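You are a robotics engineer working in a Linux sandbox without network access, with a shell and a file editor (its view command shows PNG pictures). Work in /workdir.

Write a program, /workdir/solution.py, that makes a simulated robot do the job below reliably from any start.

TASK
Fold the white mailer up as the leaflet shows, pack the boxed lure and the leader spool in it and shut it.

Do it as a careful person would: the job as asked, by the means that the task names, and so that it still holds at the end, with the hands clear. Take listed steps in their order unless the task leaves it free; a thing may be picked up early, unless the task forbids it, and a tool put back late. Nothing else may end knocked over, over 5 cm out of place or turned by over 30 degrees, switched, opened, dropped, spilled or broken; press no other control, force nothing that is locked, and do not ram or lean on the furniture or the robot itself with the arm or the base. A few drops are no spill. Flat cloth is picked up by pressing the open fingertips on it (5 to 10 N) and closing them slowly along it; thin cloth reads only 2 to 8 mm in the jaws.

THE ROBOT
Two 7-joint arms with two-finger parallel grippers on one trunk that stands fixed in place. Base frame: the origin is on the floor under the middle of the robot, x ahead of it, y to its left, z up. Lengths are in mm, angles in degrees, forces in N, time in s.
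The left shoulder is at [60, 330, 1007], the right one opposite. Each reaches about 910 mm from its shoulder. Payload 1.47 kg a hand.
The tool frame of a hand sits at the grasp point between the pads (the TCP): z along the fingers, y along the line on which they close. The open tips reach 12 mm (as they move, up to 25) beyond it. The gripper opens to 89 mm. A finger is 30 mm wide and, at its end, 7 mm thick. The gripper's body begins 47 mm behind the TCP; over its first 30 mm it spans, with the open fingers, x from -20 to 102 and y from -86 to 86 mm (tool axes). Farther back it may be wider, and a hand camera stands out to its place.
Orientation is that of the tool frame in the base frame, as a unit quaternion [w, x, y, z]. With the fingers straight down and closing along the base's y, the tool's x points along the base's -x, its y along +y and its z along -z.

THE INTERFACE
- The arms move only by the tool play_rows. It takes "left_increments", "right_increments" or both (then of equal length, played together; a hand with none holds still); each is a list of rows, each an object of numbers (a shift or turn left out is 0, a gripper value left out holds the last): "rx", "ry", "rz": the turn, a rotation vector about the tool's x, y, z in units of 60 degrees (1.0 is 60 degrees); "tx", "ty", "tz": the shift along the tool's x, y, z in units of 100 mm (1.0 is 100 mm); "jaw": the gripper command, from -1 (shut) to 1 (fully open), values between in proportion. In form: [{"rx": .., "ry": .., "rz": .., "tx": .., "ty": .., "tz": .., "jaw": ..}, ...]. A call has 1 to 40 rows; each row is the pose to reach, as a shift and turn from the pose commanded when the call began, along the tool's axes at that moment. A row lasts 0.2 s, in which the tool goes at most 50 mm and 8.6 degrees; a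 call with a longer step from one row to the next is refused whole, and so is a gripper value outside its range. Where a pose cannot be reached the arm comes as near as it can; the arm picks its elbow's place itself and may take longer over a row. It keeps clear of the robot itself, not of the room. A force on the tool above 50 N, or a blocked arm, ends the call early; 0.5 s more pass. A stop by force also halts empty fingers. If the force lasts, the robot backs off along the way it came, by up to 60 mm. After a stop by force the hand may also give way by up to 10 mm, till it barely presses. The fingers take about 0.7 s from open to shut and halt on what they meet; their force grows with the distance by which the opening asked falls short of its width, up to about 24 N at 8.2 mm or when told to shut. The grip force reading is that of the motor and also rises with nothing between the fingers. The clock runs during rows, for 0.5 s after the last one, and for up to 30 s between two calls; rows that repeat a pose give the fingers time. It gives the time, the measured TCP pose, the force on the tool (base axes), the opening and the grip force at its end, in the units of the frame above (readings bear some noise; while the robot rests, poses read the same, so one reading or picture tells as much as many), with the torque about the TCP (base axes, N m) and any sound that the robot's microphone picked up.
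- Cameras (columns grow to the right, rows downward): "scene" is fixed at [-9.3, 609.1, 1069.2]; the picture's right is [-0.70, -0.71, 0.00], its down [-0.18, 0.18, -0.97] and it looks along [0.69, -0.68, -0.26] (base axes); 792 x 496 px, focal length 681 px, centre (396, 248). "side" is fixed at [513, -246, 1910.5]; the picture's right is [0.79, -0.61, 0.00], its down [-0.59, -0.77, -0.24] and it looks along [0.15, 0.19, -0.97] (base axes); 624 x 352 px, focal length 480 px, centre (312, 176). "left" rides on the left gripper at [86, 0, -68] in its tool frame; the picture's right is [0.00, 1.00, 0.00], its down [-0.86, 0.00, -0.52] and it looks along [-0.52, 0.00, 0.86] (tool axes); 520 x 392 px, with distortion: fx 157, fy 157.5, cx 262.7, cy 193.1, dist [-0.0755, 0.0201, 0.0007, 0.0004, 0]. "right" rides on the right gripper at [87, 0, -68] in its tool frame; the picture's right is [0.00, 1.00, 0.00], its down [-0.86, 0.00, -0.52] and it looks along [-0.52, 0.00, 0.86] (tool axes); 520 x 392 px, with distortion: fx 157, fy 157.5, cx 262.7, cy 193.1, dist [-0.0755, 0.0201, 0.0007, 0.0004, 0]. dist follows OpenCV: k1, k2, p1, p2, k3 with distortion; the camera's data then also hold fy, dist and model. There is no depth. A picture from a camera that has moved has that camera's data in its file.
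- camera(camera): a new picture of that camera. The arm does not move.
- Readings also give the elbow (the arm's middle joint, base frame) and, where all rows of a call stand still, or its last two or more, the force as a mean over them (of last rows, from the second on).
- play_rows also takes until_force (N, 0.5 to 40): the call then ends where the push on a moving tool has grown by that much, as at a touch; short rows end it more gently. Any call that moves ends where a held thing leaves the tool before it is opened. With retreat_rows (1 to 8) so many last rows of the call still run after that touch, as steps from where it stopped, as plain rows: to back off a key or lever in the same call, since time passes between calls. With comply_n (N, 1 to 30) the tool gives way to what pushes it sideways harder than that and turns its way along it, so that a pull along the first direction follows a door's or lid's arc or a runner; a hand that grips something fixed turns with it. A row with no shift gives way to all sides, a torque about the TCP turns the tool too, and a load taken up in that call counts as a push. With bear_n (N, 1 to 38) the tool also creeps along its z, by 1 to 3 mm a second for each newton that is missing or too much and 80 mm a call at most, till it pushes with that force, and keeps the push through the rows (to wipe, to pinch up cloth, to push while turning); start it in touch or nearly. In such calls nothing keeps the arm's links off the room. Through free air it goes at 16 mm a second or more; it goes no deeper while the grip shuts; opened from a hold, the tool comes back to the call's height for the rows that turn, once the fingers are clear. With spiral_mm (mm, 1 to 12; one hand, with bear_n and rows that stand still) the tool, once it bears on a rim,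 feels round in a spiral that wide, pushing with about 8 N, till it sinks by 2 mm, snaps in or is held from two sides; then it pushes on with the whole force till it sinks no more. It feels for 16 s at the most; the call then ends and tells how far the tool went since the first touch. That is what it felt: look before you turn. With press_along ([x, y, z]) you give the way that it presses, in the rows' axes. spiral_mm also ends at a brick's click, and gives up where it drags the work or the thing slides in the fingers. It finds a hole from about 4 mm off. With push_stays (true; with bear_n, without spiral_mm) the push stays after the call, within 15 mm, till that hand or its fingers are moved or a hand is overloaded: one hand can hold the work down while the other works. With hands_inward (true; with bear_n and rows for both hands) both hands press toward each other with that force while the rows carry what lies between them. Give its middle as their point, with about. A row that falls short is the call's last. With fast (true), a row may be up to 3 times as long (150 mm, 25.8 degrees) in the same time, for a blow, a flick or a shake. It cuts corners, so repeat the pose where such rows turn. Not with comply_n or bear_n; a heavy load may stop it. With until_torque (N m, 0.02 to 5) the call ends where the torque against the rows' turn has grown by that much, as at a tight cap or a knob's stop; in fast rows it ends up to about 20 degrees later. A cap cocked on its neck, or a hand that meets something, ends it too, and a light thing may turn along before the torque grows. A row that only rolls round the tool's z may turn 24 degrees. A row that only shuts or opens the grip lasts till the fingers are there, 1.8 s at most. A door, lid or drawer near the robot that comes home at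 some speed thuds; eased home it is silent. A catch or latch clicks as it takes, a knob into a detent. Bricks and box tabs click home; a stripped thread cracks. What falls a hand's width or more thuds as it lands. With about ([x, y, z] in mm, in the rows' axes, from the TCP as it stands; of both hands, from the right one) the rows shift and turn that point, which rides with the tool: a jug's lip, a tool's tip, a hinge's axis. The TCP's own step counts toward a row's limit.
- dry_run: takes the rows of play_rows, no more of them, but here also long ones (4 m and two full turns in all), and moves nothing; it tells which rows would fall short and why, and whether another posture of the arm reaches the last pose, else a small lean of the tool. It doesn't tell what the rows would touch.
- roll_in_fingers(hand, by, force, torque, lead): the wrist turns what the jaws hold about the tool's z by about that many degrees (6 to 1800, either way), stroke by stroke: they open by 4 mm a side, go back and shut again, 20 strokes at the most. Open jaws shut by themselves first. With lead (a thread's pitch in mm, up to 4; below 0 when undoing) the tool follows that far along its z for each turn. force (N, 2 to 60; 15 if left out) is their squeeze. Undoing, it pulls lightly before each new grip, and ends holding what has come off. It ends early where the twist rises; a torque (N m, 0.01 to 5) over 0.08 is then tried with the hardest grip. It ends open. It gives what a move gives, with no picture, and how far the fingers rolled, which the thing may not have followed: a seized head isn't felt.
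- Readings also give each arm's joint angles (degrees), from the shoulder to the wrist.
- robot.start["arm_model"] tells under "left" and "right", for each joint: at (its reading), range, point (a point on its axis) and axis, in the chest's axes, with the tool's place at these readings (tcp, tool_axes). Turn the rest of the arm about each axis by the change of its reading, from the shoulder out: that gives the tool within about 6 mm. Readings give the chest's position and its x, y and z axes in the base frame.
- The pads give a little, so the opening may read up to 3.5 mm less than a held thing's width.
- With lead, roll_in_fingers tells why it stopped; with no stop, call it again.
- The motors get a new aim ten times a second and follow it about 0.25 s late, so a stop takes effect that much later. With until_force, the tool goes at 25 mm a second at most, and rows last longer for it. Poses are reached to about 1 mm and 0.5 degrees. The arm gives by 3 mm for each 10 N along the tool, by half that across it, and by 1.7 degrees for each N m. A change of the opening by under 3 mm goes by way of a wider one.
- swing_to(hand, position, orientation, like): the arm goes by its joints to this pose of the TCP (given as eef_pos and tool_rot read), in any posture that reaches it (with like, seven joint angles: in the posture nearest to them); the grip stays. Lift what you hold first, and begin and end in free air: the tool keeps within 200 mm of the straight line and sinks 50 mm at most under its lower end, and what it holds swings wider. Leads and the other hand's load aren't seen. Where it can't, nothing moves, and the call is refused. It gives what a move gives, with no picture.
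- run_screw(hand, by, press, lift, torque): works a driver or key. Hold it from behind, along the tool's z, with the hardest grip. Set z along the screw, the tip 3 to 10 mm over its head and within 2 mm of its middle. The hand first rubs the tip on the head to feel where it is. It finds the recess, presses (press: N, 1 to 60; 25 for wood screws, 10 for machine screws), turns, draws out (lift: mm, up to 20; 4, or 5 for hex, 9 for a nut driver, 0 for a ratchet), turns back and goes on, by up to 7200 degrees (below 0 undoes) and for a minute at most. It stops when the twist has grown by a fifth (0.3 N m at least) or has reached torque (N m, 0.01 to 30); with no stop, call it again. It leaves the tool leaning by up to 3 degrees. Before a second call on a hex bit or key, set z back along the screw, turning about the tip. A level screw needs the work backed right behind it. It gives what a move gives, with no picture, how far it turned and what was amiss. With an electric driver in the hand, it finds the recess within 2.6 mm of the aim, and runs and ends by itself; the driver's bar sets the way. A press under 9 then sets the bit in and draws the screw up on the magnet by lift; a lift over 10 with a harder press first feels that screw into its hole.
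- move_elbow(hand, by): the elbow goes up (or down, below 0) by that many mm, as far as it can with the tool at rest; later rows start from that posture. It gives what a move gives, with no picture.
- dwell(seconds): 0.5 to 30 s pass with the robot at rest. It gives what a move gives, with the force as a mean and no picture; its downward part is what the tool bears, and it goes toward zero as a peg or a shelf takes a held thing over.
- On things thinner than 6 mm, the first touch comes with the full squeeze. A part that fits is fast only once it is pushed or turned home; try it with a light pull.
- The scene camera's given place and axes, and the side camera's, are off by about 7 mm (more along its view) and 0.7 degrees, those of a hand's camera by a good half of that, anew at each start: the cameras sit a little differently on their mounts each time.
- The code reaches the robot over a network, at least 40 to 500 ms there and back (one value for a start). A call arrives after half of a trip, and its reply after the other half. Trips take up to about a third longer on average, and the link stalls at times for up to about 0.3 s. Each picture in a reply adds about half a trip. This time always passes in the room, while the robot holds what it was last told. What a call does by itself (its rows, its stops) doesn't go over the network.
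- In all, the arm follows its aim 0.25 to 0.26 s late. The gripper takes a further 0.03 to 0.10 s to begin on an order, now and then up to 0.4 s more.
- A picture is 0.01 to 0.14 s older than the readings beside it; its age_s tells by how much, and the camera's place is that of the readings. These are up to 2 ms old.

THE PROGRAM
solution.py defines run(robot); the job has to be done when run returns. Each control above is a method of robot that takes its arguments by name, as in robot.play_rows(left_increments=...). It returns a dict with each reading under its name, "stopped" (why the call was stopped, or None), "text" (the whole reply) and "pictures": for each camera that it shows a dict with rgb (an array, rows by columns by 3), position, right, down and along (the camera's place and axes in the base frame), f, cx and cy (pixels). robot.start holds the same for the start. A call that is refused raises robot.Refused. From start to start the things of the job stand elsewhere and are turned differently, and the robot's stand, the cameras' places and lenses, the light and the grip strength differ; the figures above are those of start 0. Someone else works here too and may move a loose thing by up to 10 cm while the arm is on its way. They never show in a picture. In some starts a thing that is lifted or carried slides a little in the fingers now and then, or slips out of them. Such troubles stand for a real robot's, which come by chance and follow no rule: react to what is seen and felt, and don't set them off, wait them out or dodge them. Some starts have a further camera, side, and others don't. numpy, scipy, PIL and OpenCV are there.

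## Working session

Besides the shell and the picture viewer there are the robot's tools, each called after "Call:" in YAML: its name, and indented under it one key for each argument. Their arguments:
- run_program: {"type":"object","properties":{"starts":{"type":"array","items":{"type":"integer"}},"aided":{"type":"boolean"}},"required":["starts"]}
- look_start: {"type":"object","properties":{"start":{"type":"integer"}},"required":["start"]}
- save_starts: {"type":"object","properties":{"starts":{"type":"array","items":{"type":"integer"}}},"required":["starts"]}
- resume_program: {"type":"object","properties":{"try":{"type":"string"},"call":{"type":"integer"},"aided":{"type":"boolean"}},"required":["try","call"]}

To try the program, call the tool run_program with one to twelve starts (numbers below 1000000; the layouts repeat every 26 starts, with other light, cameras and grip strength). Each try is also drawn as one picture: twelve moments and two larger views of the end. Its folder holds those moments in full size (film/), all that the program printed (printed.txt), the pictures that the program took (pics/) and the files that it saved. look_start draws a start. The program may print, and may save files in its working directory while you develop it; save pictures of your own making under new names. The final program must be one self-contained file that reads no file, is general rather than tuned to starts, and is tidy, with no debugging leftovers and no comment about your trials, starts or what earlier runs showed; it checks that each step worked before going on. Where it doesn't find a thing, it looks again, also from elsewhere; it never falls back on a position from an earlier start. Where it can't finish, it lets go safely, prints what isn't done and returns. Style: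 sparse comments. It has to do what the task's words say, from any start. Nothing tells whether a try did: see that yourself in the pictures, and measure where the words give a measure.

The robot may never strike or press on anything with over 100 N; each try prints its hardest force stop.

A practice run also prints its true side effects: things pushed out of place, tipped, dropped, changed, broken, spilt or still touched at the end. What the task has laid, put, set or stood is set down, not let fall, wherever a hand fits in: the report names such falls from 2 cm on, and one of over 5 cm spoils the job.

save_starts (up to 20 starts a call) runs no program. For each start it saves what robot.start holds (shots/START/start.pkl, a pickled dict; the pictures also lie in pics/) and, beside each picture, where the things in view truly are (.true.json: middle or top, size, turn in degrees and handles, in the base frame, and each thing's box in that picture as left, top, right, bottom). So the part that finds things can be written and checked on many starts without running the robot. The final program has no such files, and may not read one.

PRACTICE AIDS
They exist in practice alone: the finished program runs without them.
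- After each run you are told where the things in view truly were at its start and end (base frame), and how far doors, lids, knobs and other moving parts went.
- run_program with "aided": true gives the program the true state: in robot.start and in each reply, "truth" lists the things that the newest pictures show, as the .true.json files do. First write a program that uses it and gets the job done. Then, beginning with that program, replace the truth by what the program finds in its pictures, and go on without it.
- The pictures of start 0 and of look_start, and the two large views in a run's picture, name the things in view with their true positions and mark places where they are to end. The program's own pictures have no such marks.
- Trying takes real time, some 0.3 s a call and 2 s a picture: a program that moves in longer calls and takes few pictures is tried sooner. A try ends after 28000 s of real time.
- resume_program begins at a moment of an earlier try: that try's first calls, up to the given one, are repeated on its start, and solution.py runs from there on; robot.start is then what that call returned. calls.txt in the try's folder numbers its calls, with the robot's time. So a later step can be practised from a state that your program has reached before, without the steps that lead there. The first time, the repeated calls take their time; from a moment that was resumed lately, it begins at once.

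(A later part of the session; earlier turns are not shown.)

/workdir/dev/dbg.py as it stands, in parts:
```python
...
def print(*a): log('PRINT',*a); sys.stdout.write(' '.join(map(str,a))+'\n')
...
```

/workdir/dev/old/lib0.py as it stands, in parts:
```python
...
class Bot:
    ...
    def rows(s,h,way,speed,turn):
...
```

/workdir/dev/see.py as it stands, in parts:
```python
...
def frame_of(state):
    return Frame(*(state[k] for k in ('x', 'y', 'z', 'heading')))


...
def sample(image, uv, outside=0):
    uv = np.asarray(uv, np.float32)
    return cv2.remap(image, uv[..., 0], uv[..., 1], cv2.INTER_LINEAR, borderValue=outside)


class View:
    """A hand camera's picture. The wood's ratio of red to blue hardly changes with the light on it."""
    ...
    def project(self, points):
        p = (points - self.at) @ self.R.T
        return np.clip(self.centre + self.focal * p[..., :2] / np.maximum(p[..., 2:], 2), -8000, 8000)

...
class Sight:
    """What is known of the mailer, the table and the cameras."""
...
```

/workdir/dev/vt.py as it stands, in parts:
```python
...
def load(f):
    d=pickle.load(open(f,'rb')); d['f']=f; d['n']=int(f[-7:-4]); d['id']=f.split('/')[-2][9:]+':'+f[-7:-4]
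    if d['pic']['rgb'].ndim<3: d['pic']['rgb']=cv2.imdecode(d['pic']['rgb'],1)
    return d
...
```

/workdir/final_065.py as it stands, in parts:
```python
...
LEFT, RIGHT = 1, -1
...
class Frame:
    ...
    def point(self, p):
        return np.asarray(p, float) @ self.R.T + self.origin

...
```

View /workdir/runs/066_start298/film.png

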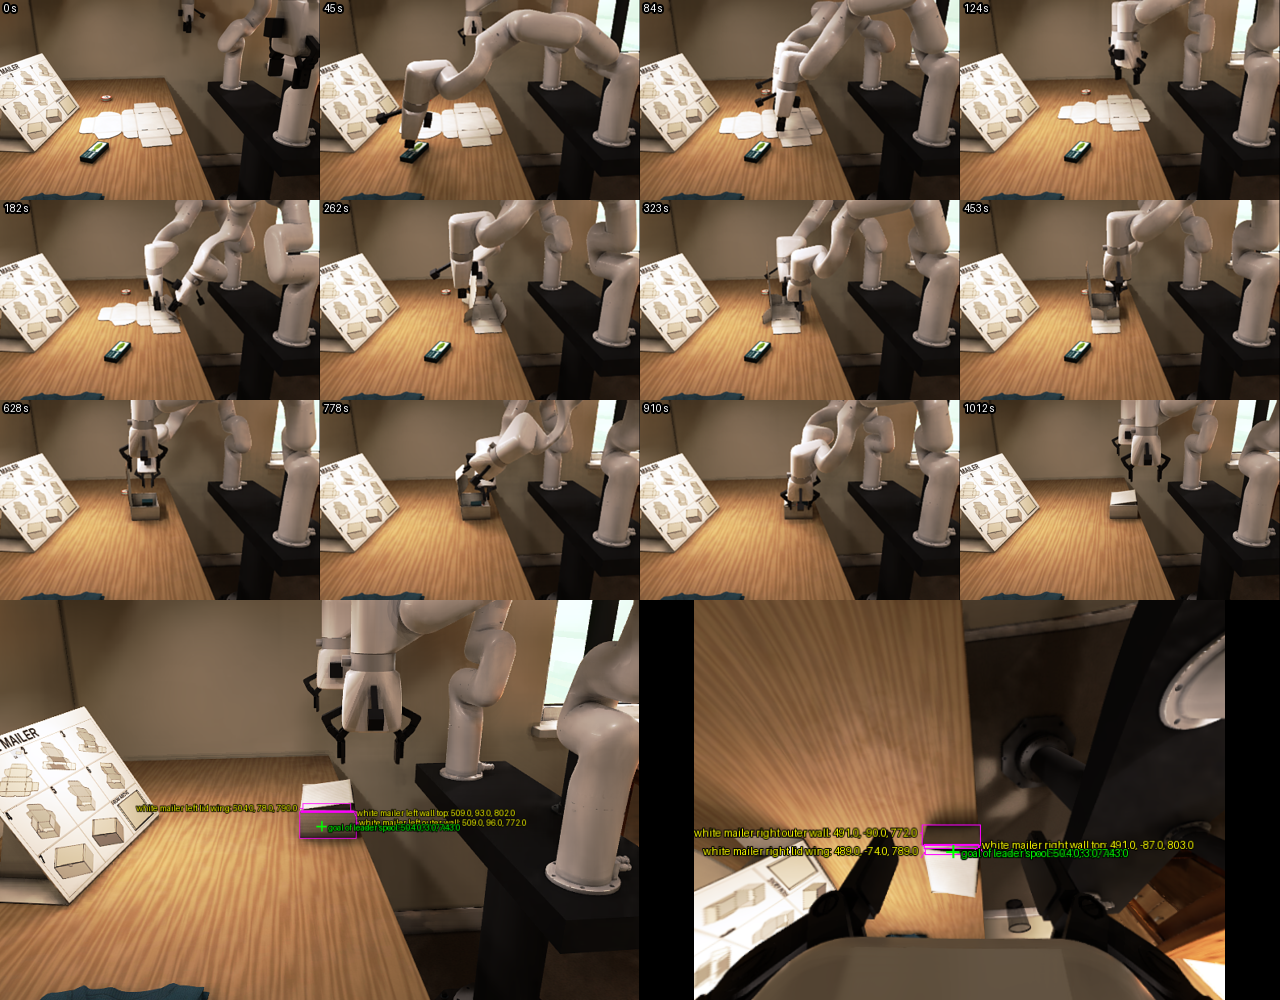

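```bash
cd /workdir; sed -n '215,420p' runs/066_start298/calls.txt | paste - - - - - - | column -t -s$'\t' | cut -c1-200; cat dev/dbg.py; cat dev/res.py; cat lg
```

```text
# ======== development only
import pickle, sys, time
np.set_printoptions(precision=1, suppress=True, linewidth=200)
OVERRIDE=False
_log=open('log.txt','w',buffering=1)
def log(*a): _log.write(' '.join(str(x) for x in a)+'\n')
def print(*a): log('PRINT',*a); sys.stdout.write(' '.join(map(str,a))+'\n')
TN={'front wall':'front','back wall':'back','lid':'lid','tuck flap':'tuck'}
SH={'front':'F','back':'B','lid':'L','tuck':'T'}
for _s in ('left','right'):
    for _k,_v,_a in (('front ear','front ear','fe'),('back ear','back ear','be'),('outer wall','outer','o'),('wall top','top','t'),('inner wall','inner','i'),('lid wing','wing','w')):
        TN[_s+' '+_k]=_s+' '+_v; SH[_s+' '+_v]=_s[0]+_a
PARTS={('right inner', 'centre'): [-0.15, -191.21, 1.4], ('right inner', 'pivot'): [-0.32, -161.16, 1.4], ('right top', 'centre'): [-0.12, -158.02, 1.4], ('right top', 'pivot'): [-0.05, -154.37, 1.4], ('right outer', 'centre'): [-0.04, -124.09, 1.4], ('right outer', 'pivot'): [-0.03, -93.28, 1.4], ('right back ear', 'centre'): [88.1, -116.06, 1.4], ('right back ear', 'pivot'): [90.23, -89.94, 1.4], ('right front ear', 'centre'): [-88.26, -116.13, 1.4], ('right front ear', 'pivot'): [-90.54, -89.92, 1.4], ('right wing', 'centre'): [178.08, -104.89, 1.4], ('right wing', 'pivot'): [175.76, -82.1, 1.4], ('back', 'centre'): [89.55, 0.0, 1.4], ('back', 'pivot'): [58.99, 0.0, 1.4], ('front', 'centre'): [-89.31, 0.0, 1.4], ('front', 'pivot'): [-59.04, 0.0, 1.4], ('lid', 'centre'): [177.17, 0.0, 1.4], ('lid', 'pivot'): [119.79, 0.0, 1.4], ('tuck', 'centre'): [261.46, 0.0, 1.4], ('tuck', 'pivot'): [234.25, 0.0, 1.4], ('left wing',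 'centre'): [178.08, 104.89, 1.4], ('left wing', 'pivot'): [175.76, 82.1, 1.4], ('left back ear', 'centre'): [88.1, 116.06, 1.4], ('left back ear', 'pivot'): [90.23, 89.94, 1.4], ('left front ear', 'centre'): [-88.26, 116.13, 1.4], ('left front ear', 'pivot'): [-90.54, 89.92, 1.4], ('left top', 'centre'): [-0.12, 158.02, 1.4], ('left top', 'pivot'): [-0.05, 154.37, 1.4], ('left inner', 'centre'): [-0.15, 191.21, 1.4], ('left inner', 'pivot'): [-0.32, 161.16, 1.4], ('left outer', 'centre'): [-0.04, 124.09, 1.4], ('left outer', 'pivot'): [-0.03, 93.28, 1.4]}
class Spy:
    def __init__(s,r):
        s.r=r; s.start=r.start; s.Refused=r.Refused; s.n=0; s.T={}; s.ang={}; s.shown={}; s.seen=[]; s.take(r.start); s.M=None
    def take(s,rep):
        t=rep.get('truth')
        if t:
            if isinstance(t,dict): t=t.get('things',t)
            s.seen=[x['name'] for x in t]
            for x in t:
                s.T[x['name']]=x
                k=x['name'][13:]
                if k in TN: s.ang[TN[k]]=x['now']
        return rep
    def __getattr__(s,k):
        def f(**kw):
            s.n+=1; r=s.take(getattr(s.r,k)(**kw))
            if r.get('stopped'): log(f'  [{s.n}] STOP',r['stopped'][:110])
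            if r.get('heard'): log(f'  [{s.n}] heard',r['heard'])
            return r
        return f
    def truth(s):
        if 'white mailer' not in s.T: return None
        m=s.T['white mailer']; A=[np.zeros(2)];B=[m['centre'][:2]]; F=folded(s.ang)
        for n in s.seen:
            k=TN.get(n[13:])
            if k:
                for w in('centre','pivot'): A.append((F[k][0]@PARTS[k,w]+F[k][1])[:2]); B.append(s.T[n][w][:2])
        A,B=np.array(A),np.array(B,float); h0=m['yaw']+90
        a,b=A-A.mean(0),B-B.mean(0); I=(a**2).sum()/.33**2*np.radians(1)**2
        h=np.degrees(np.arctan2((a[:,0]*b[:,1]-a[:,1]*b[:,0]).sum(),(a*b).sum())); h=h0+np.clip(wrap(h-h0)*I/(I+1/.29**2),-.5,.5)
        return np.r_[B.mean(0)-turn_z(h)[:2,:2]@A.mean(0),wrap(h)]
JOB=None
def _where():
    f=sys._getframe(2); o=[]
    while f and len(o)<2:
        if f.f_code.co_name not in('move','go','play','_play','run','<lambda>','<listcomp>','work','_look','_w'): o.append(f.f_code.co_name+(f':{f.f_lineno-f.f_code.co_firstlineno}' if not o else ''))
        f=f.f_back
    return '<'.join(o)
def changes():
    s=JOB.arms.robot; o=[]
    for k,v in s.ang.items():
        if abs(v-s.shown.get(k,0))>1.5: o.append(f'{SH[k]}={v:.0f}'); s.shown[k]=v
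    m=s.T.get('white mailer')
    if m:
        M=np.array([*m['centre'],wrap(m['yaw']+90),m['tilt']])
        if s.M is None or np.abs(M-s.M).max()>1.1: o.append('M'+str([int(round(x)) for x in M])); s.M=M
    return o
_play0=Arms.play
def _play(self,plan,**kw):
    why=_play0(self,plan,**kw); w=_where(); c=changes()
    if why and not self.reply['stopped']: log('  SHORT',why[:120])
    if c or not w.startswith(('reach','aside','views_from','rise')):
        log(f'[{self.robot.n}] {w}',*[f"{NAME[h][0]}{self.force(h)}w{self.width(h):.0f}" for h in NAME if h in plan or JOB.holds[h]],*c)
    return why
Arms.play=_play
_view0=Bench.view
def _view(self,h):
    s=self.arms.robot; r={**self.arms.reply,**s.camera(camera=NAME[h])}; pic=dict(r['pictures'][NAME[h]])
    if pic.get('rgb') is not None: pic['rgb']=cv2.imencode('.png',np.ascontiguousarray(pic['rgb']))[1]
    s.last=dict(cam=NAME[h],pic=pic,T=s.T,seen=s.seen,ang=s.ang,state=dict(self.state),where=_where(),bare=None if self.sight.bare is None else np.packbits(self.sight.bare>0),reply={k:v for k,v in r.items() if k not in('pictures','truth','text')})
    pickle.dump(s.last,open(f'view_{s.n:03d}.pkl','wb'))
    return View(h,r,self.state)
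Bench.view=_view
def _err(state):
    t=JOB.arms.robot.truth()
    return None if t is None else np.array([state['x']-t[0],state['y']-t[1],wrap(state['heading']-t[2])])
_track0=Sight.track
def _track(self,view,doubts):
    s=JOB.arms.robot; s.last['doubts']=doubts; pickle.dump(s.last,open(f'view_{s.n:03d}.pkl','wb'))
    t=time.time(); ok=_track0(self,view,doubts); e=_err(self.state)
    log(f'[{s.n}] LOOK {view.name[0]}',ok,f'{self.overlap[0]:.2f} {self.overlap[1]} {time.time()-t:.1f}s','err',e,np.array([self.state[k] for k in PLACE]),
        *[f"{SH[k]}={self.state[k]:.0f}"+(f"/{s.ang[k]:.0f}" if k in s.ang else '') for k in doubts if k in PANELS and (doubts[k]>10 or abs(self.state[k]-s.ang.get(k,self.state[k]))>4)],*changes())
    if OVERRIDE and e is not None:
        if not ok or np.any(abs(e)>[2.5,2.5,1.3]): log('   OVERRIDE place'); self.state.update(zip(PLACE,s.truth())); ok=True
        for k in doubts:
            if k in s.ang and abs(self.state[k]-s.ang[k])>12: log('   OVERRIDE',k); self.state[k]=s.ang[k]
    return ok
Sight.track=_track
_item0=Sight.find_item
def _item(self,view,item,packed=False):
    f=_item0(self,view,item,packed); t=JOB.arms.robot.T.get(item.name)
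    log('   item',item.name,view.name[0],packed,f and f'{f.origin[:2]} {f.heading:.0f}','true',t and (t['centre'],t['yaw']))
    return f
Sight.find_item=_item
def _after(cls,name,say):
    f0=getattr(cls,name)
    def _w(self,*a,**k):
        r=f0(self,*a,**k); log(f'[{JOB.arms.robot.n}] {name.upper()}',say(self,r,*a)); return r
    setattr(cls,name,_w)
_after(Layout,'find_blank',lambda s,r,*a:f"{np.array([s.state[k] for k in PLACE])} err {_err(s.state)}")
_after(Layout,'calibrate',lambda s,r:f"err {_err(s.state)} {np.array([v for k,v in s.state.items() if isinstance(k,tuple)])}")
_after(Layout,'feel_table',lambda s,r,h:f"{s.state['z']:.2f}")
_after(Layout,'survey',lambda s,r:f"edge {s.sight.edge}")
_after(Layout,'berth',lambda s,r,h,item,z:f"{item.name} {r}")
_init0=Job.__init__
def _init(self,robot):
    global JOB; JOB=self; _init0(self,Spy(robot))
Job.__init__=_init


def resumed(robot, state, holds, az):
    job = Job(robot); s = job.arms.robot
    job.state.update(state)
    s.camera(camera='scene') if not s.T else None
    job.sight.edge = 432; job.sight.bare = np.ones(MAP_SIZE, np.float32); job.sight.bare[:35] = 0; job.sight.bare[140:] = 0
    for h, hold in holds.items():
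        job.holds[h] = getattr(job, hold)
        if hold == 'on_front':
            job.arms.aim[h] = shifted(job.arms.aim[h], z=-2.5, w=0); job.arms.sent[h] = tcp(job.arms.aim[h])
    log('RESUMED', job.arms.aim, changes(), s.truth())
    return job
#!/bin/bash
cd /workdir; n=$(ls runs | tail -1 | cut -c1-3); for d in runs/${n}_*${2}; do echo "== $d"; cut -c1-${W:-200} $d/log.txt | tail -${1:-60}; grep -A8 Traceback $d/printed.txt | tail -4; donebash: column: command not found
```

```bash
cd /workdir; head -3 runs/066_start298/calls.txt; python3 - <<'E'
for s in (298,301):
    L=[l.split() for l in open(f'/workdir/runs/066_start{s}/calls.txt')]
    print(s,' | '.join(' '.join(l).replace('play_rows','p').replace('camera','CAM').replace('swing_to','SW') for l in L[205:]))
E
```

```text
1 1.8 s swing_to
2 4.0 s swing_to
3 4.9 s play_rows
298 206 529.6 s p | 207 531.1 s p | 208 533.4 s p | 209 535.1 s p | 210 536.6 s p | 211 538.7 s p | 212 540.6 s p | 213 543.5 s p | 214 545.0 s p | 215 547.4 s p | 216 553.6 s SW | 217 555.6 s p | 218 555.8 s CAM | 219 561.4 s p | 220 563.1 s p | 221 565.6 s p | 222 565.8 s CAM | 223 572.4 s p | 224 575.0 s p | 225 576.0 s p | 226 576.2 s CAM | 227 582.3 s p | 228 583.7 s p | 229 586.0 s p | 230 588.7 s p | 231 591.0 s p | 232 591.1 s CAM | 233 593.0 s CAM | 234 596.6 s p | 235 597.9 s p | 236 599.6 s p | 237 600.9 s p | 238 602.2 s p | 239 603.5 s p | 240 606.9 s p | 241 610.4 s p | 242 613.5 s p | 243 616.3 s p | 244 617.8 s p | 245 619.6 s p | 246 619.8 s CAM | 247 623.6 s p | 248 623.8 s CAM | 249 627.6 s p | 250 628.9 s p | 251 630.6 s p | 252 632.4 s p | 253 633.6 s p | 254 634.9 s p | 255 637.6 s p | 256 640.3 s p | 257 643.4 s p | 258 646.2 s p | 259 647.7 s p | 260 649.6 s p | 261 649.8 s CAM | 262 653.4 s p | 263 653.5 s CAM |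 264 657.4 s p | 265 662.7 s SW | 266 665.4 s p | 267 665.6 s CAM | 268 669.7 s p | 269 672.5 s p | 270 673.6 s p | 271 673.7 s CAM | 272 680.0 s p | 273 684.5 s p | 274 686.4 s p | 275 689.0 s p | 276 691.1 s p | 277 696.7 s SW | 278 698.5 s p | 279 698.7 s CAM | 280 701.5 s p | 281 704.0 s p | 282 707.4 s p | 283 708.7 s p | 284 710.1 s p | 285 710.3 s CAM | 286 712.3 s p | 287 714.4 s p | 288 715.7 s p | 289 717.0 s p | 290 717.2 s CAM | 291 720.3 s p | 292 729.2 s p | 293 735.2 s p | 294 738.3 s p | 295 740.2 s p | 296 740.4 s CAM | 297 745.3 s p | 298 747.0 s p | 299 747.1 s CAM | 300 749.9 s p | 301 752.4 s p | 302 755.8 s p | 303 757.1 s p | 304 758.4 s p | 305 758.6 s CAM | 306 761.4 s p | 307 765.7 s p | 308 772.8 s p | 309 778.1 s p | 310 780.8 s p | 311 780.9 s CAM | 312 784.1 s p | 313 792.7 s p | 314 803.4 s p | 315 807.2 s p | 316 809.8 s p | 317 810.0 s CAM | 318 815.7 s p | 319 817.4 s p | 320 817.5 s CAM | 321 820.4 s p | 322 821.7 s p | 323 823.4 s p | 324 825.4 s p | 325 826.7 s p | 326 828.0 s p | 327 828.1 s CAM | 328 831.4 s p | 329 832.8 s p | 330 838.3 s p | 331 844.2 s p | 332 846.9 s p | 333 850.5 s p | 334 853.1 s p | 335 855.0 s p | 336 858.7 s p | 337 861.0 s p | 338 862.5 s p | 339 863.8 s p | 340 865.2 s p | 341 866.9 s p | 342 869.3 s p | 343 869.5 s CAM | 344 872.6 s p | 345 873.9 s p | 346 875.2 s p | 347 876.9 s p | 348 878.9 s p | 349 880.1 s p | 350 881.4 s p | 351 881.6 s CAM | 352 884.2 s p | 353 885.7 s p | 354 891.2 s p | 355 893.9 s p | 356 897.5 s p | 357 898.8 s p | 358 902.4 s p | 359 905.4 s p | 360 906.7 s p | 361 910.3 s p | 362 912.2 s p | 363 914.3 s p | 364 918.0 s p | 365 919.3 s p | 366 920.6 s p | 367 922.0 s p | 368 923.5 s p | 369 925.8 s p | 370 926.0 s CAM | 371 928.7 s p | 372 929.9 s p | 373 931.6 s p | 374 933.6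 s p | 375 934.9 s p | 376 936.2 s p | 377 936.3 s CAM | 378 938.9 s p | 379 940.4 s p | 380 946.0 s p | 381 948.7 s p | 382 950.6 s p | 383 952.5 s p | 384 956.1 s p | 385 957.4 s p | 386 958.7 s p | 387 960.1 s p | 388 961.6 s p | 389 963.9 s p | 390 964.1 s CAM | 391 966.4 s p | 392 967.7 s p | 393 969.4 s p | 394 970.9 s p | 395 972.1 s p | 396 973.4 s p | 397 973.6 s CAM | 398 976.2 s p | 399 978.4 s p | 400 983.9 s p | 401 986.6 s p | 402 988.5 s p | 403 990.4 s p | 404 994.1 s p | 405 995.4 s p | 406 996.6 s p | 407 998.1 s p | 408 1000.3 s p | 409 1002.6 s p | 410 1002.8 s CAM | 411 1004.7 s p | 412 1005.8 s p | 413 1007.3 s p | 414 1008.8 s p | 415 1009.7 s SW | 416 1011.1 s p | 417 1012.3 s SW
301 206 532.4 s p | 207 537.9 s SW | 208 539.8 s p | 209 540.0 s CAM | 210 545.2 s p | 211 546.9 s p | 212 550.5 s p | 213 550.7 s CAM | 214 554.7 s p | 215 556.0 s p | 216 556.2 s CAM | 217 562.9 s p | 218 565.7 s p | 219 566.8 s p | 220 567.0 s CAM | 221 575.3 s p | 222 580.3 s p | 223 582.3 s p | 224 585.0 s p | 225 587.4 s p | 226 587.6 s CAM | 227 591.1 s p | 228 592.5 s p | 229 594.2 s p | 230 595.5 s p | 231 596.8 s p | 232 598.1 s p | 233 600.9 s p | 234 603.6 s p | 235 606.8 s p | 236 609.6 s p | 237 611.1 s p | 238 613.2 s p | 239 613.4 s CAM | 240 616.8 s p | 241 622.2 s SW | 242 625.0 s p | 243 625.2 s CAM | 244 629.5 s p | 245 632.2 s p | 246 633.3 s p | 247 633.5 s CAM | 248 639.9 s p | 249 644.6 s p | 250 646.5 s p | 251 649.3 s p | 252 652.1 s p | 253 658.5 s SW | 254 660.4 s p | 255 660.6 s CAM | 256 663.2 s p | 257 665.8 s p | 258 669.3 s p | 259 670.6 s p | 260 671.9 s p | 261 672.1 s CAM | 262 674.0 s p | 263 676.1 s p | 264 677.5 s p | 265 678.8 s p | 266 679.0 s CAM | 267 682.1 s p | 268 690.9 s p | 269 697.0 s p | 270 700.1 s p | 271 702.0 s p | 272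 702.2 s CAM | 273 707.4 s p | 274 709.1 s p | 275 709.3 s CAM | 276 712.3 s p | 277 714.8 s p | 278 718.3 s p | 279 719.6 s p | 280 720.9 s p | 281 721.1 s CAM | 282 724.1 s p | 283 728.1 s p | 284 735.3 s p | 285 740.6 s p | 286 743.3 s p | 287 743.5 s CAM | 288 746.8 s p | 289 755.6 s p | 290 762.1 s p | 291 765.8 s p | 292 767.9 s p | 293 768.1 s CAM | 294 773.1 s p | 295 774.9 s p | 296 775.0 s CAM | 297 778.3 s p | 298 779.6 s p | 299 781.3 s p | 300 782.8 s p | 301 784.1 s p | 302 785.4 s p | 303 785.6 s CAM | 304 788.6 s p | 305 790.2 s p | 306 795.7 s p | 307 797.6 s p | 308 802.9 s p | 309 805.3 s p | 310 807.2 s p | 311 810.9 s p | 312 812.2 s p | 313 813.6 s p | 314 815.1 s p | 315 816.6 s p | 316 818.9 s p | 317 819.1 s CAM | 318 822.0 s p
```

```bash
cd /workdir; python3 - <<'E'
from PIL import Image
im=Image.open('runs/066_start298/film.png')
s=Image.new('RGB',(1600,560))
for i,(x,y) in enumerate([(105,430),(320+115,430),(640+120,430),(960+125,430)]):
    s.paste(im.crop((x,y,x+80,y+112)).resize((400,560),Image.LANCZOS),(400*i,0))
s.save('/tmp/z298.png')
E
cat dev/hk3.py; grep -n "DBG" dev/*.py | grep -v _06 | head
```

```text
_LAY=[(568, 0), (579, -59), (683, -10), (685, 36), (571, 122), (631, 31), (580, 48), (570, 0), (631, -164), (535, -35), (557, 112), (568, -96), (570, 113), (567, 23), (561, -161), (608, 117), (580, -58), (583, -17), (569, -6), (569, 102), (611, -12), (614, 71), (579, 60), (572, 48), (595, 76), (579, 94)]
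def _k(s):
    t=s.arms.robot.start['truth']; t=t.get('things',t) if isinstance(t,dict) else t
    c=[x for x in t if x['name']=='white mailer'][0]['centre']
    return int(np.argmin([np.hypot(c[0]-a,c[1]-b) for a,b in _LAY[12:24]]))
def _st(s,h,tag):
    a=s.arms.robot.ang; n=NAME[h]
    _S['line'].append(f"{tag}:w{s.arms.width(h):.0f},g{float(s.arms.read(h,'gripper_force')):.0f},f{s.arms.force(h)[2]:.0f},{a[n+' outer']:.0f}/{a[n+' top']:.0f}/{a[n+' inner']:.0f}"+'*'*s.clicked)
def _flush(): log('X',*_S['line']); _S['line']=[]
_go0=Bench.go; _lock0=Job.lock_side; _res0=Job.resume_roll; _S={'in':None,'n':{},'line':[]}
def _go(self,h,way,**k):
    m=_S['in']; one=m and len(way)==1 and way[0][2]<15
    if one and m[0]=='stuck' and way[0][6]<m[1]: return
    _go0(self,h,way,**k)
    if m and not(one and way[0][6] in(30,14,9)) and not(one and m[0]=='stuck'): _st(self,h,f'{way[-1][6]:.0f}')
    if one and m[0]=='fail' and way[0][6]==m[1]: _S['in']=None; raise Failed('test')
Bench.go=_go
def _lock(self,h):
    k=_k(self); n=_S['n'][h]=_S['n'].get(h,0)+1; sab=n==1 and k<8 and (k%2==0)==(h==RIGHT)
    _S['in']=(('stuck',22),('stuck',26),('fail',18),('fail',0))[k//2] if sab else ('log',)
    dz=-5 if n==1 and not sab and k<8 and k%2==0 else 0; old=self.state['z']
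    _S['line']=[k,NAME[h],n,str(_S['in']).replace(' ',''),dz]; self.state['z']+=dz
    try: return _lock0(self,h)
    finally: _S['in']=None; self.state['z']=old; _flush()
Job.lock_side=_lock
def _res(self,h):
    _st(self,h,'RESUME'); _S['in']=('log',)
    try: _res0(self,h)
    finally: _S['in']=None; _flush()
Job.resume_roll=_res
dev/see.py:313:        self.dbg = edges, misfit(state), dict(zip(keys, spread * np.sqrt(np.diag(inverse))))  # DBG
dev/see.py:326:            self.overlap = overlap, matched  # DBG
```

View /tmp/z298.png

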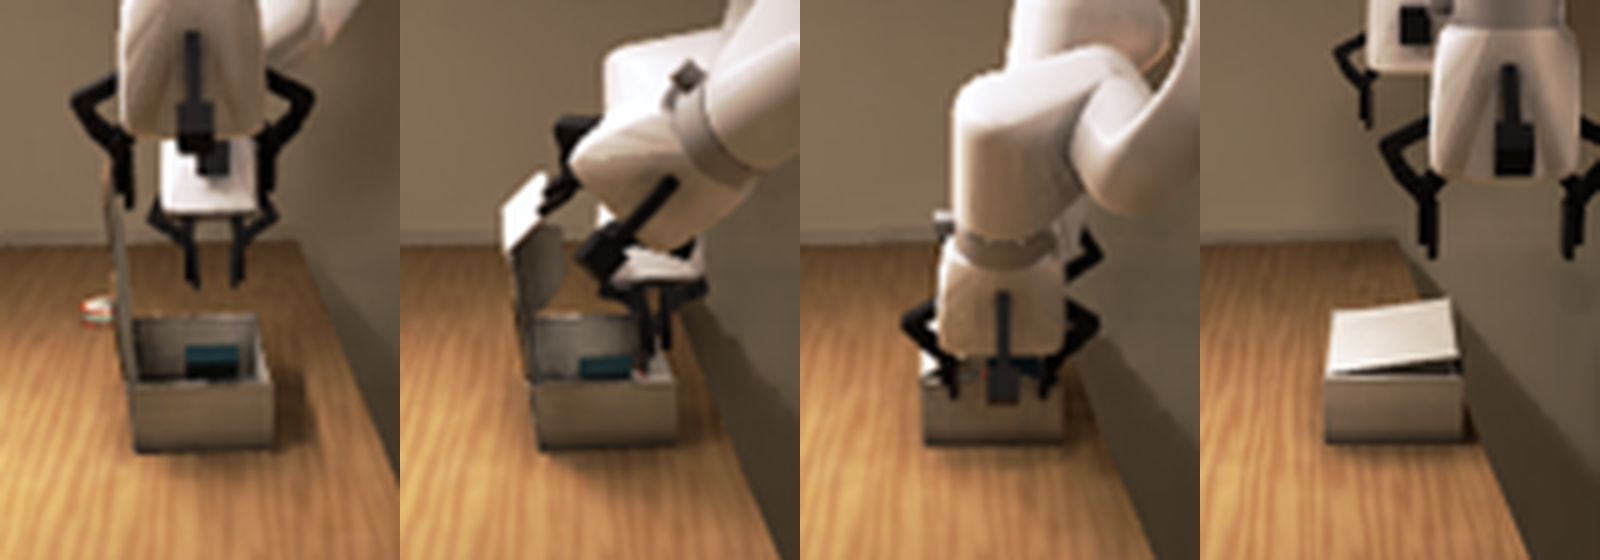

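```bash
cd /workdir; ls runs/*/log.txt | wc -l; echo runs with put_in: $(grep -l put_in runs/*/log.txt | wc -l); grep -h -B1 "put_in" runs/*/log.txt | grep STOP | sed 's/\[[0-9]*\]//; s/[0-9.]\+/N/g' | sort | uniq -c; grep -A1 "left the tool" runs/0[56]*/log.txt | grep -E "put_in|pick" | cut -c1-200; grep -h "item.*True" runs/06[1-4]*/log.txt | cut -c1-130 | head -40; ls runs/064_start272 | head -8
```

```text
182
runs with put_in: 29
      1    STOP stopped in row N (left hand): the held thing left the tool; the commanded pose is now the measured one
runs/052_start30/log.txt-[160] picked: lF[-1.   0.1  4.2] w23
runs/057_start216/log.txt-[261] put_in:6<pack_lure l[-0.4 -2.2  1.3]w0
   item boxed lure l True [576.6  14.5] 267 true ([576.0, 10.0, 752.0], 90.0)
   item boxed lure l True [618.7  15.7] 271 true ([620.0, 10.0, 752.0], 90.0)
   item leader spool r True [564.4   9.4] 0 true ([565.0, 12.0, 751.0], 8.0)
   item boxed lure l True [572.1  54.3] 269 true ([572.0, 13.0, 752.0], -90.0)
   item boxed lure l True [617.8  55.5] 269 true ([618.0, 14.0, 752.0], -90.0)
   item leader spool r True [560.4   8.8] 0 true ([563.0, 12.0, 751.0], 123.0)
   item boxed lure l True [574.4  56.8] 273 true ([576.0, 14.0, 752.0], -88.0)
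   item boxed lure l True [617.4  58. ] 273 true ([619.0, 15.0, 752.0], -89.0)
   item leader spool r True [565.8  11.3] 0 true ([565.0, 13.0, 751.0], 9.0)
   item boxed lure l True [574.9  58. ] 269 true ([575.0, 16.0, 752.0], -90.0)
   item boxed lure l True [620.   59.2] 269 true ([620.0, 18.0, 752.0], -90.0)
   item leader spool r True [563.9  10.5] 0 true ([563.0, 14.0, 751.0], 124.0)
   item boxed lure l True [574.6  11.4] 271 true ([575.0, 6.0, 752.0], 91.0)
   item boxed lure l True [619.   11.6] 271 true ([620.0, 7.0, 752.0], 90.0)
   item leader spool r True [562.6   8. ] 0 true ([564.0, 9.0, 751.0], 38.0)
   item boxed lure l True [571.5  16.6] 273 true ([573.0, 12.0, 752.0], 90.0)
   item boxed lure l True [618.1  17.1] 271 true ([619.0, 12.0, 752.0], 90.0)
   item leader spool r True [563.3   8.8] 0 true ([565.0, 11.0, 751.0], 152.0)
   item boxed lure l True [571.  51.] 271 true ([572.0, 9.0, 752.0], -90.0)
   item boxed lure l True [616.2  51.5] 271 true ([617.0, 9.0, 752.0], -90.0)
   item leader spool r True [561.3   7.7] 0 true ([562.0, 8.0, 751.0], 0.0)
   item boxed lure l True [573.   51.8] 273 true ([574.0, 12.0, 752.0], -90.0)
   item boxed lure l True [619.3  55. ] 269 true ([620.0, 13.0, 752.0], -90.0)
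   item leader spool r True [564.    7.5] 0 true ([564.0, 9.0, 751.0], -78.0)
   item boxed lure l True [573.8  52.6] 271 true ([574.0, 12.0, 752.0], -90.0)
   item boxed lure l True [620.3  53.9] 269 true ([620.0, 11.0, 752.0], -90.0)
   item leader spool r True [565.8   8.3] 0 true ([566.0, 10.0, 751.0], 47.0)
   item boxed lure l True [575.8  56.5] 271 true ([576.0, 14.0, 752.0], -90.0)
   item boxed lure l True [620.6  54.9] 269 true ([620.0, 14.0, 752.0], -91.0)
   item leader spool r True [565.6   9.7] 0 true ([565.0, 13.0, 751.0], -142.0)
   item boxed lure l True [572.2  54.1] 273 true ([574.0, 11.0, 752.0], -89.0)
   item boxed lure l True [614.8  54.1] 273 true ([617.0, 12.0, 752.0], -89.0)
   item leader spool r True [562.   11.4] 0 true ([563.0, 13.0, 751.0], 90.0)
   item boxed lure l True [579.2  53.2] 269 true ([579.0, 12.0, 752.0], -90.0)
   item boxed lure l True [620.8  55.6] 271 true ([621.0, 13.0, 752.0], -90.0)
   item leader spool r True [567.2   9.8] 0 true ([567.0, 11.0, 751.0], -88.0)
   item boxed lure l True [573.   51.3] 273 true ([574.0, 11.0, 752.0], -90.0)
   item boxed lure l True [620.1  53.5] 267 true ([620.0, 12.0, 752.0], -90.0)
   item leader spool r True [565.1   9.3] 0 true ([565.0, 11.0, 751.0], 79.0)
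   item boxed lure l True [575.  53.] 271 true ([574.0, 11.0, 752.0], -91.0)
calls.txt
film.png
log.txt
printed.txt
solution.py
view_004.pkl
view_005.pkl
view_007.pkl
```

```bash
cd /workdir; python3 - <<'E'
import pickle,glob,cv2,numpy as np
out=[]
for d in sorted(glob.glob('runs/064_*'))[:6]:
    k=0
    for f in sorted(glob.glob(d+'/view_*.pkl')):
        v=pickle.load(open(f,'rb'))
        if 'seen_inside' in v['where']:
            if k in(0,2):
                im=cv2.imdecode(v['pic']['rgb'],1)[:,:,::-1]
                out.append(cv2.resize(im[150:270,190:330],None,fx=2.6,fy=2.6,interpolation=cv2.INTER_CUBIC))
            k+=1
print(len(out))
out=out[:12]
cv2.imwrite('/tmp/ins.png',np.vstack([np.hstack(out[i:i+4]) for i in range(0,len(out)//4*4,4)]))
E
```

```text
12
```

View /tmp/ins.png

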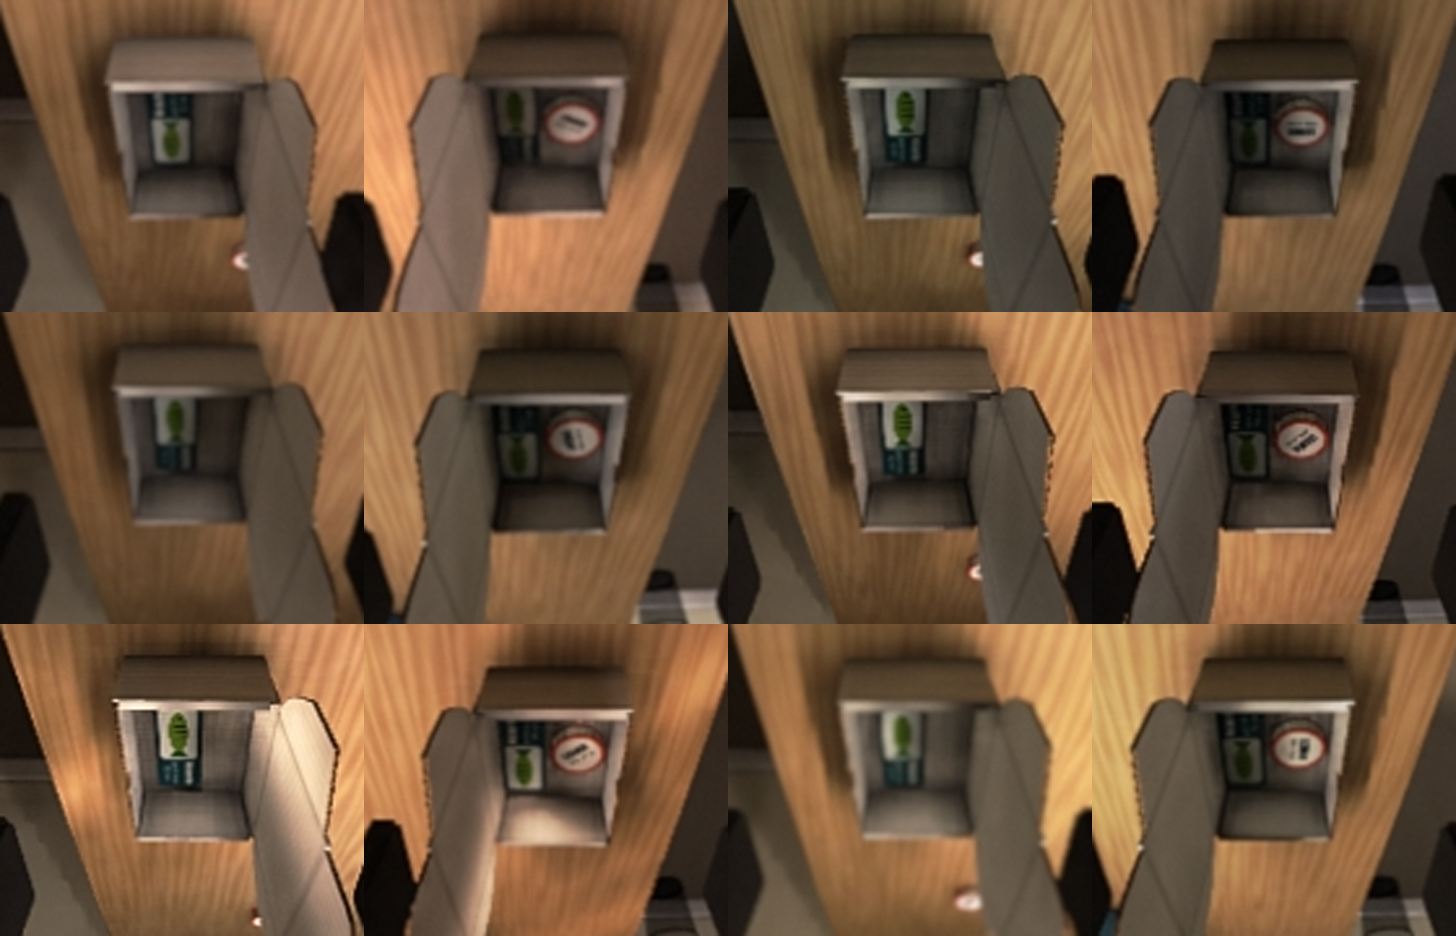

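```bash
cd /workdir; grep -n -B8 -A22 "put_in:6<pack_lure l\[-0.4 -2.2" runs/057_start216/log.txt | cut -c1-190; sed -n 256,266p runs/057_start216/calls.txt | tr '\n' '|'; python3 - <<'E'
import pickle,glob
f=sorted(glob.glob('/workdir/runs/064_start272/view_*.pkl'))
for x in f:
    v=pickle.load(open(x,'rb'))
    if 'seen_inside' in v['where']:
        print(v['T']['boxed lure'], v['T']['leader spool']); print({k:round(float(a),2) for k,a in v['state'].items()}); print(list(v['reply'])); break
E
grep -h "put_in\|pick" runs/064_start272/log.txt | cut -c1-150
```

```text
190-[254] BERTH boxed lure None
191-[255] pick:10<put_in l[-0.1  0.2  0.7]w75
192-   item boxed lure l False [554. 355.] 96 true ([554.0, 354.0, 749.0], -84.0)
193-[257] touch:4<pick l[-1.  -0.8  0.5]w75
194-[258] pick:12<put_in l[ 0.2  0.2 -0.1]w44
195-[259] pick:14<put_in l[ 0.1 -0.3 -0.2]w44
196-[260] LOOK r True 0.95 212 0.5s err [-1.8  0.8  0. ] [588.9   9.9  -0.2]
197-  [261] STOP stopped in row 10 (left hand): the held thing left the tool; the commanded pose is now the measured one
198:[261] put_in:6<pack_lure l[-0.4 -2.2  1.3]w0
199-[262] put_in:6<pack_lure l[ 0.1 -0.1 -0.3]w0 r[-0.1  0.3  0.7]w89
200-[263] put_in:13<pack_lure l[-0.3  0.3 -0.2]w54
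201-[264] put_in:14<pack_lure l[ 0.1  0.2 -0.2]w54
202-[266] LOOK l True 0.96 230 0.5s err [-0.9 -1.5 -0.1] [589.8   7.6  -0.3]
203-   item boxed lure l True None true ([564.0, 295.0, 749.0], -86.0)
204-[267] LOOK r True 0.93 198 0.6s err [-1.7  0.6  0.1] [588.9   9.7  -0.2]
205-   item boxed lure r True None true ([564.0, 295.0, 749.0], -86.0)
206-   item boxed lure l False [563. 295.] 93 true ([564.0, 295.0, 749.0], -86.0)
207-[270] BERTH boxed lure [564.  340.  739.8]
208-[271] drag:7<park l[ 0.6  0.4 -0.3]w0
209-   item boxed lure l False [564. 294.] 93 true ([564.0, 295.0, 749.0], -86.0)
210-[273] drag:12<park l[0.2 0.3 0.1]w0
211-  [274] STOP stopped in row 3 (left hand): the force on the tool changed by as much as was asked; the commanded pose now li
212-[274] touch:4<drag l[-0.7  0.5 -0.1]w0
213-[275] press:6<drag l[-0.3 -0.1  2.5]w0
214-[276] press:6<drag l[-0.7  0.2  4.5]w0
215-[277] drag:15<park l[-0.4 -0.7  6.3]w0
216-[278] drag:17<park l[ 0.8  0.3 -0.4]w0
217-   item boxed lure l False [589. 407.] 95 true ([588.0, 407.0, 749.0], -86.0)
218-[279] BERTH boxed lure None
219-[280] pick:10<put_in l[ 0.9  0.4 -0.1]w75
220-   item boxed lure l False [588. 408.] 93 true ([588.0, 407.0, 749.0], -86.0)
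256 633.7 s camera|257 639.5 s play_rows|258 642.1 s play_rows|259 643.1 s play_rows|260 643.2 s camera|261 646.2 s play_rows|262 649.7 s play_rows|263 651.9 s play_rows|264 654.5 s play_rows|265 656.4 s play_rows|266 656.5 s camera|{'name': 'boxed lure', 'centre': [573.0, 12.0, 752.0], 'size': [110.0, 45.0, 18.0], 'yaw': 90.0, 'tilt': 0, 'foot_top_z': [743.0, 761.0]} {'name': 'leader spool', 'centre': [683.0, -273.0, 748.0], 'size': [54.0, 54.0, 17.0], 'yaw': 110.0, 'tilt': 0, 'foot_top_z': [740.0, 757.0]}
{'floor': 0.0, 'front': 89.31, 'back': 85.12, 'lid': -0.43, 'tuck': 0.0, 'left front ear': 90.0, 'left back ear': 90.0, 'left wing': 0.0, 'left outer': 89.6, 'left top': 81.0, 'left inner': 98.0, 'right front ear': 90.0, 'right back ear': 90.0, 'right wing': 0.0, 'right outer': 89.6, 'right top': 81.0, 'right inner': 98.0, 'x': 586.63, 'y': 12.43, 'heading': 0.29, ('left', 'pitch'): -0.08, ('left', 'yaw'): -0.09, ('left', 'roll'): -0.13, ('left', 'across'): 5.25, ('left', 'down'): 0.29, ('left', 'along'): -3.77, ('right', 'pitch'): 0.44, ('right', 'yaw'): -0.49, ('right', 'roll'): -0.05, ('right', 'across'): 1.43, ('right', 'down'): -1.07, ('right', 'along'): 3.5, 'z': 739.9}
['stopped', 'time', 'left_eef_pos', 'left_tool_rot', 'left_contact_force', 'left_ft_torque', 'left_gripper_width', 'left_gripper_force', 'left_joint angles', 'left_elbow', 'right_eef_pos', 'right_tool_rot', 'right_contact_force', 'right_ft_torque', 'right_gripper_width', 'right_gripper_force', 'right_joint angles', 'right_elbow', "left joints allow a turn about the tool's z of", 'chest position', 'chest axes', 'taken']
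[255] pick:10<put_in l[ 0.2 -0.7  0.8]w75
[258] pick:10<put_in l[-0.5 -0.4 -0.1]w75
[260] touch:2<pick l[ 0.5 -0.4 -0.3]w75
[261] pick:12<put_in l[-0.2  0.1 -0.2]w44
[262] pick:14<put_in l[0.  0.9 0.4]w44
[264] _go:3<put_in l[-0.4  0.   0.4]w44
[265] touch:2<put_in l[-0.2 -0.7 -0.7]w44
[266] _go:3<put_in l[ 0.2 -0.1 -0.1]w54
[267] _go:3<put_in l[ 0.4  0.7 -1.3]w54
[284] pick:10<put_in r[ 0.9 -0.5  0. ]w84
[286] touch:2<pick r[-0.4  0.5  0.3]w84
[287] pick:12<put_in r[ 0.1  0.  -0.2]w54
[288] pick:14<put_in r[-0.2  0.8 -0.6]w54
[290] _go:3<put_in r[ 0.1  0.3 -0.2]w54
[291] touch:2<put_in r[0.  0.4 0.8]w54
[292] _go:3<put_in r[-0.1  0.1  0.3]w64
[293] _go:3<put_in r[ 0.4 -0.2 -0.1]w64
```

```bash
cd /workdir; cat > /tmp/t1.py <<'E'
import pickle,glob,cv2,numpy as np,sys
sys.path.insert(0,'/workdir')
from final_065 import *
out=[];rows=[]
for d in sorted(glob.glob('runs/05[6-9]_*')+glob.glob('runs/06[0-4]_*')):
    k=0
    for f in sorted(glob.glob(d+'/view_*.pkl')):
        v=pickle.load(open(f,'rb'))
        if 'seen_inside' not in v['where']: continue
        k+=1
        if k>1: break
        pic=dict(v['pic']); pic['rgb']=cv2.imdecode(pic['rgb'],1)
        h=LEFT if v['cam']=='left' else RIGHT
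        s=Sight(); s.state.update(v['state'])
        view=View(h,{**v['reply'],'pictures':{v['cam']:pic}},s.state)
        t=v['T']['boxed lure']; F=Frame(*t['centre'],t['yaw']); B=frame_of(s.state)
        if abs(t['centre'][1])>100: continue
        def med(P): return np.median(sample(np.float32(view.wood[0]-view.warm),view.project(np.array(P))[None]))
        g=[(x,y,9) for x in range(25,45,4) for y in range(-15,16,5)]
        a,b=med(F.point(g)),med(F.point(np.array(g)*[-1,1,1]))
        card=sample(np.float32(view.wood[0]-view.warm),view.project(B.point([(x,y,3) for x in range(30,56,4) for y in range(-80,30,5)]+[(x,-86,z) for x in range(-50,50,5) for z in range(25,60,5)]))[None])
        rows.append((max(a,b),np.median(card),card.max(),view.wood[0]))
print(len(rows)); r=np.array(rows); print(np.percentile(r,[0,10,50,90,100],axis=0).round(2)); print((r[:,0]-r[:,1]).round(2))
E
python3 /tmp/t1.py; grep -n "def tint" -A5 dev/see.py; grep -n "def find_item" dev/see.py
```

```text
132:    def tint(self, item):
133-        """From 0 to 1 for the colour of the spool's red rim or of the green fish on the lure's box."""
134-        red = self.redness - self.wood[1]
135-        fish = np.minimum(-red, self.warm - self.wood[0] - self.redness + self.wood[1] + .2)
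136-        return np.float32(np.clip((fish if item is LURE else red + .05) / .25 - .6, 0, 1))
137-
233:    def find_item(self, view, item, packed=False):Traceback (most recent call last):
  File "/tmp/t1.py", line 9, in <module>
    if 'seen_inside' not in v['where']: continue
                            ~^^^^^^^^^
KeyError: 'where'
```

```bash
cd /workdir; sed -i "s/v\['where'\]/v.get('where','')/" /tmp/t1.py; python3 /tmp/t1.py
```

```text
28
[[0.73 0.39 0.49 0.62]
 [0.91 0.43 0.5  0.66]
 [1.02 0.47 0.53 0.75]
 [1.09 0.51 0.54 0.81]
 [1.11 0.55 0.6  0.85]]
[0.47 0.43 0.58 0.63 0.51 0.7  0.44 0.54 0.47 0.58 0.45 0.43 0.59 0.52
 0.62 0.44 0.48 0.58 0.54 0.63 0.62 0.5  0.63 0.56 0.58 0.28 0.48 0.54]
```

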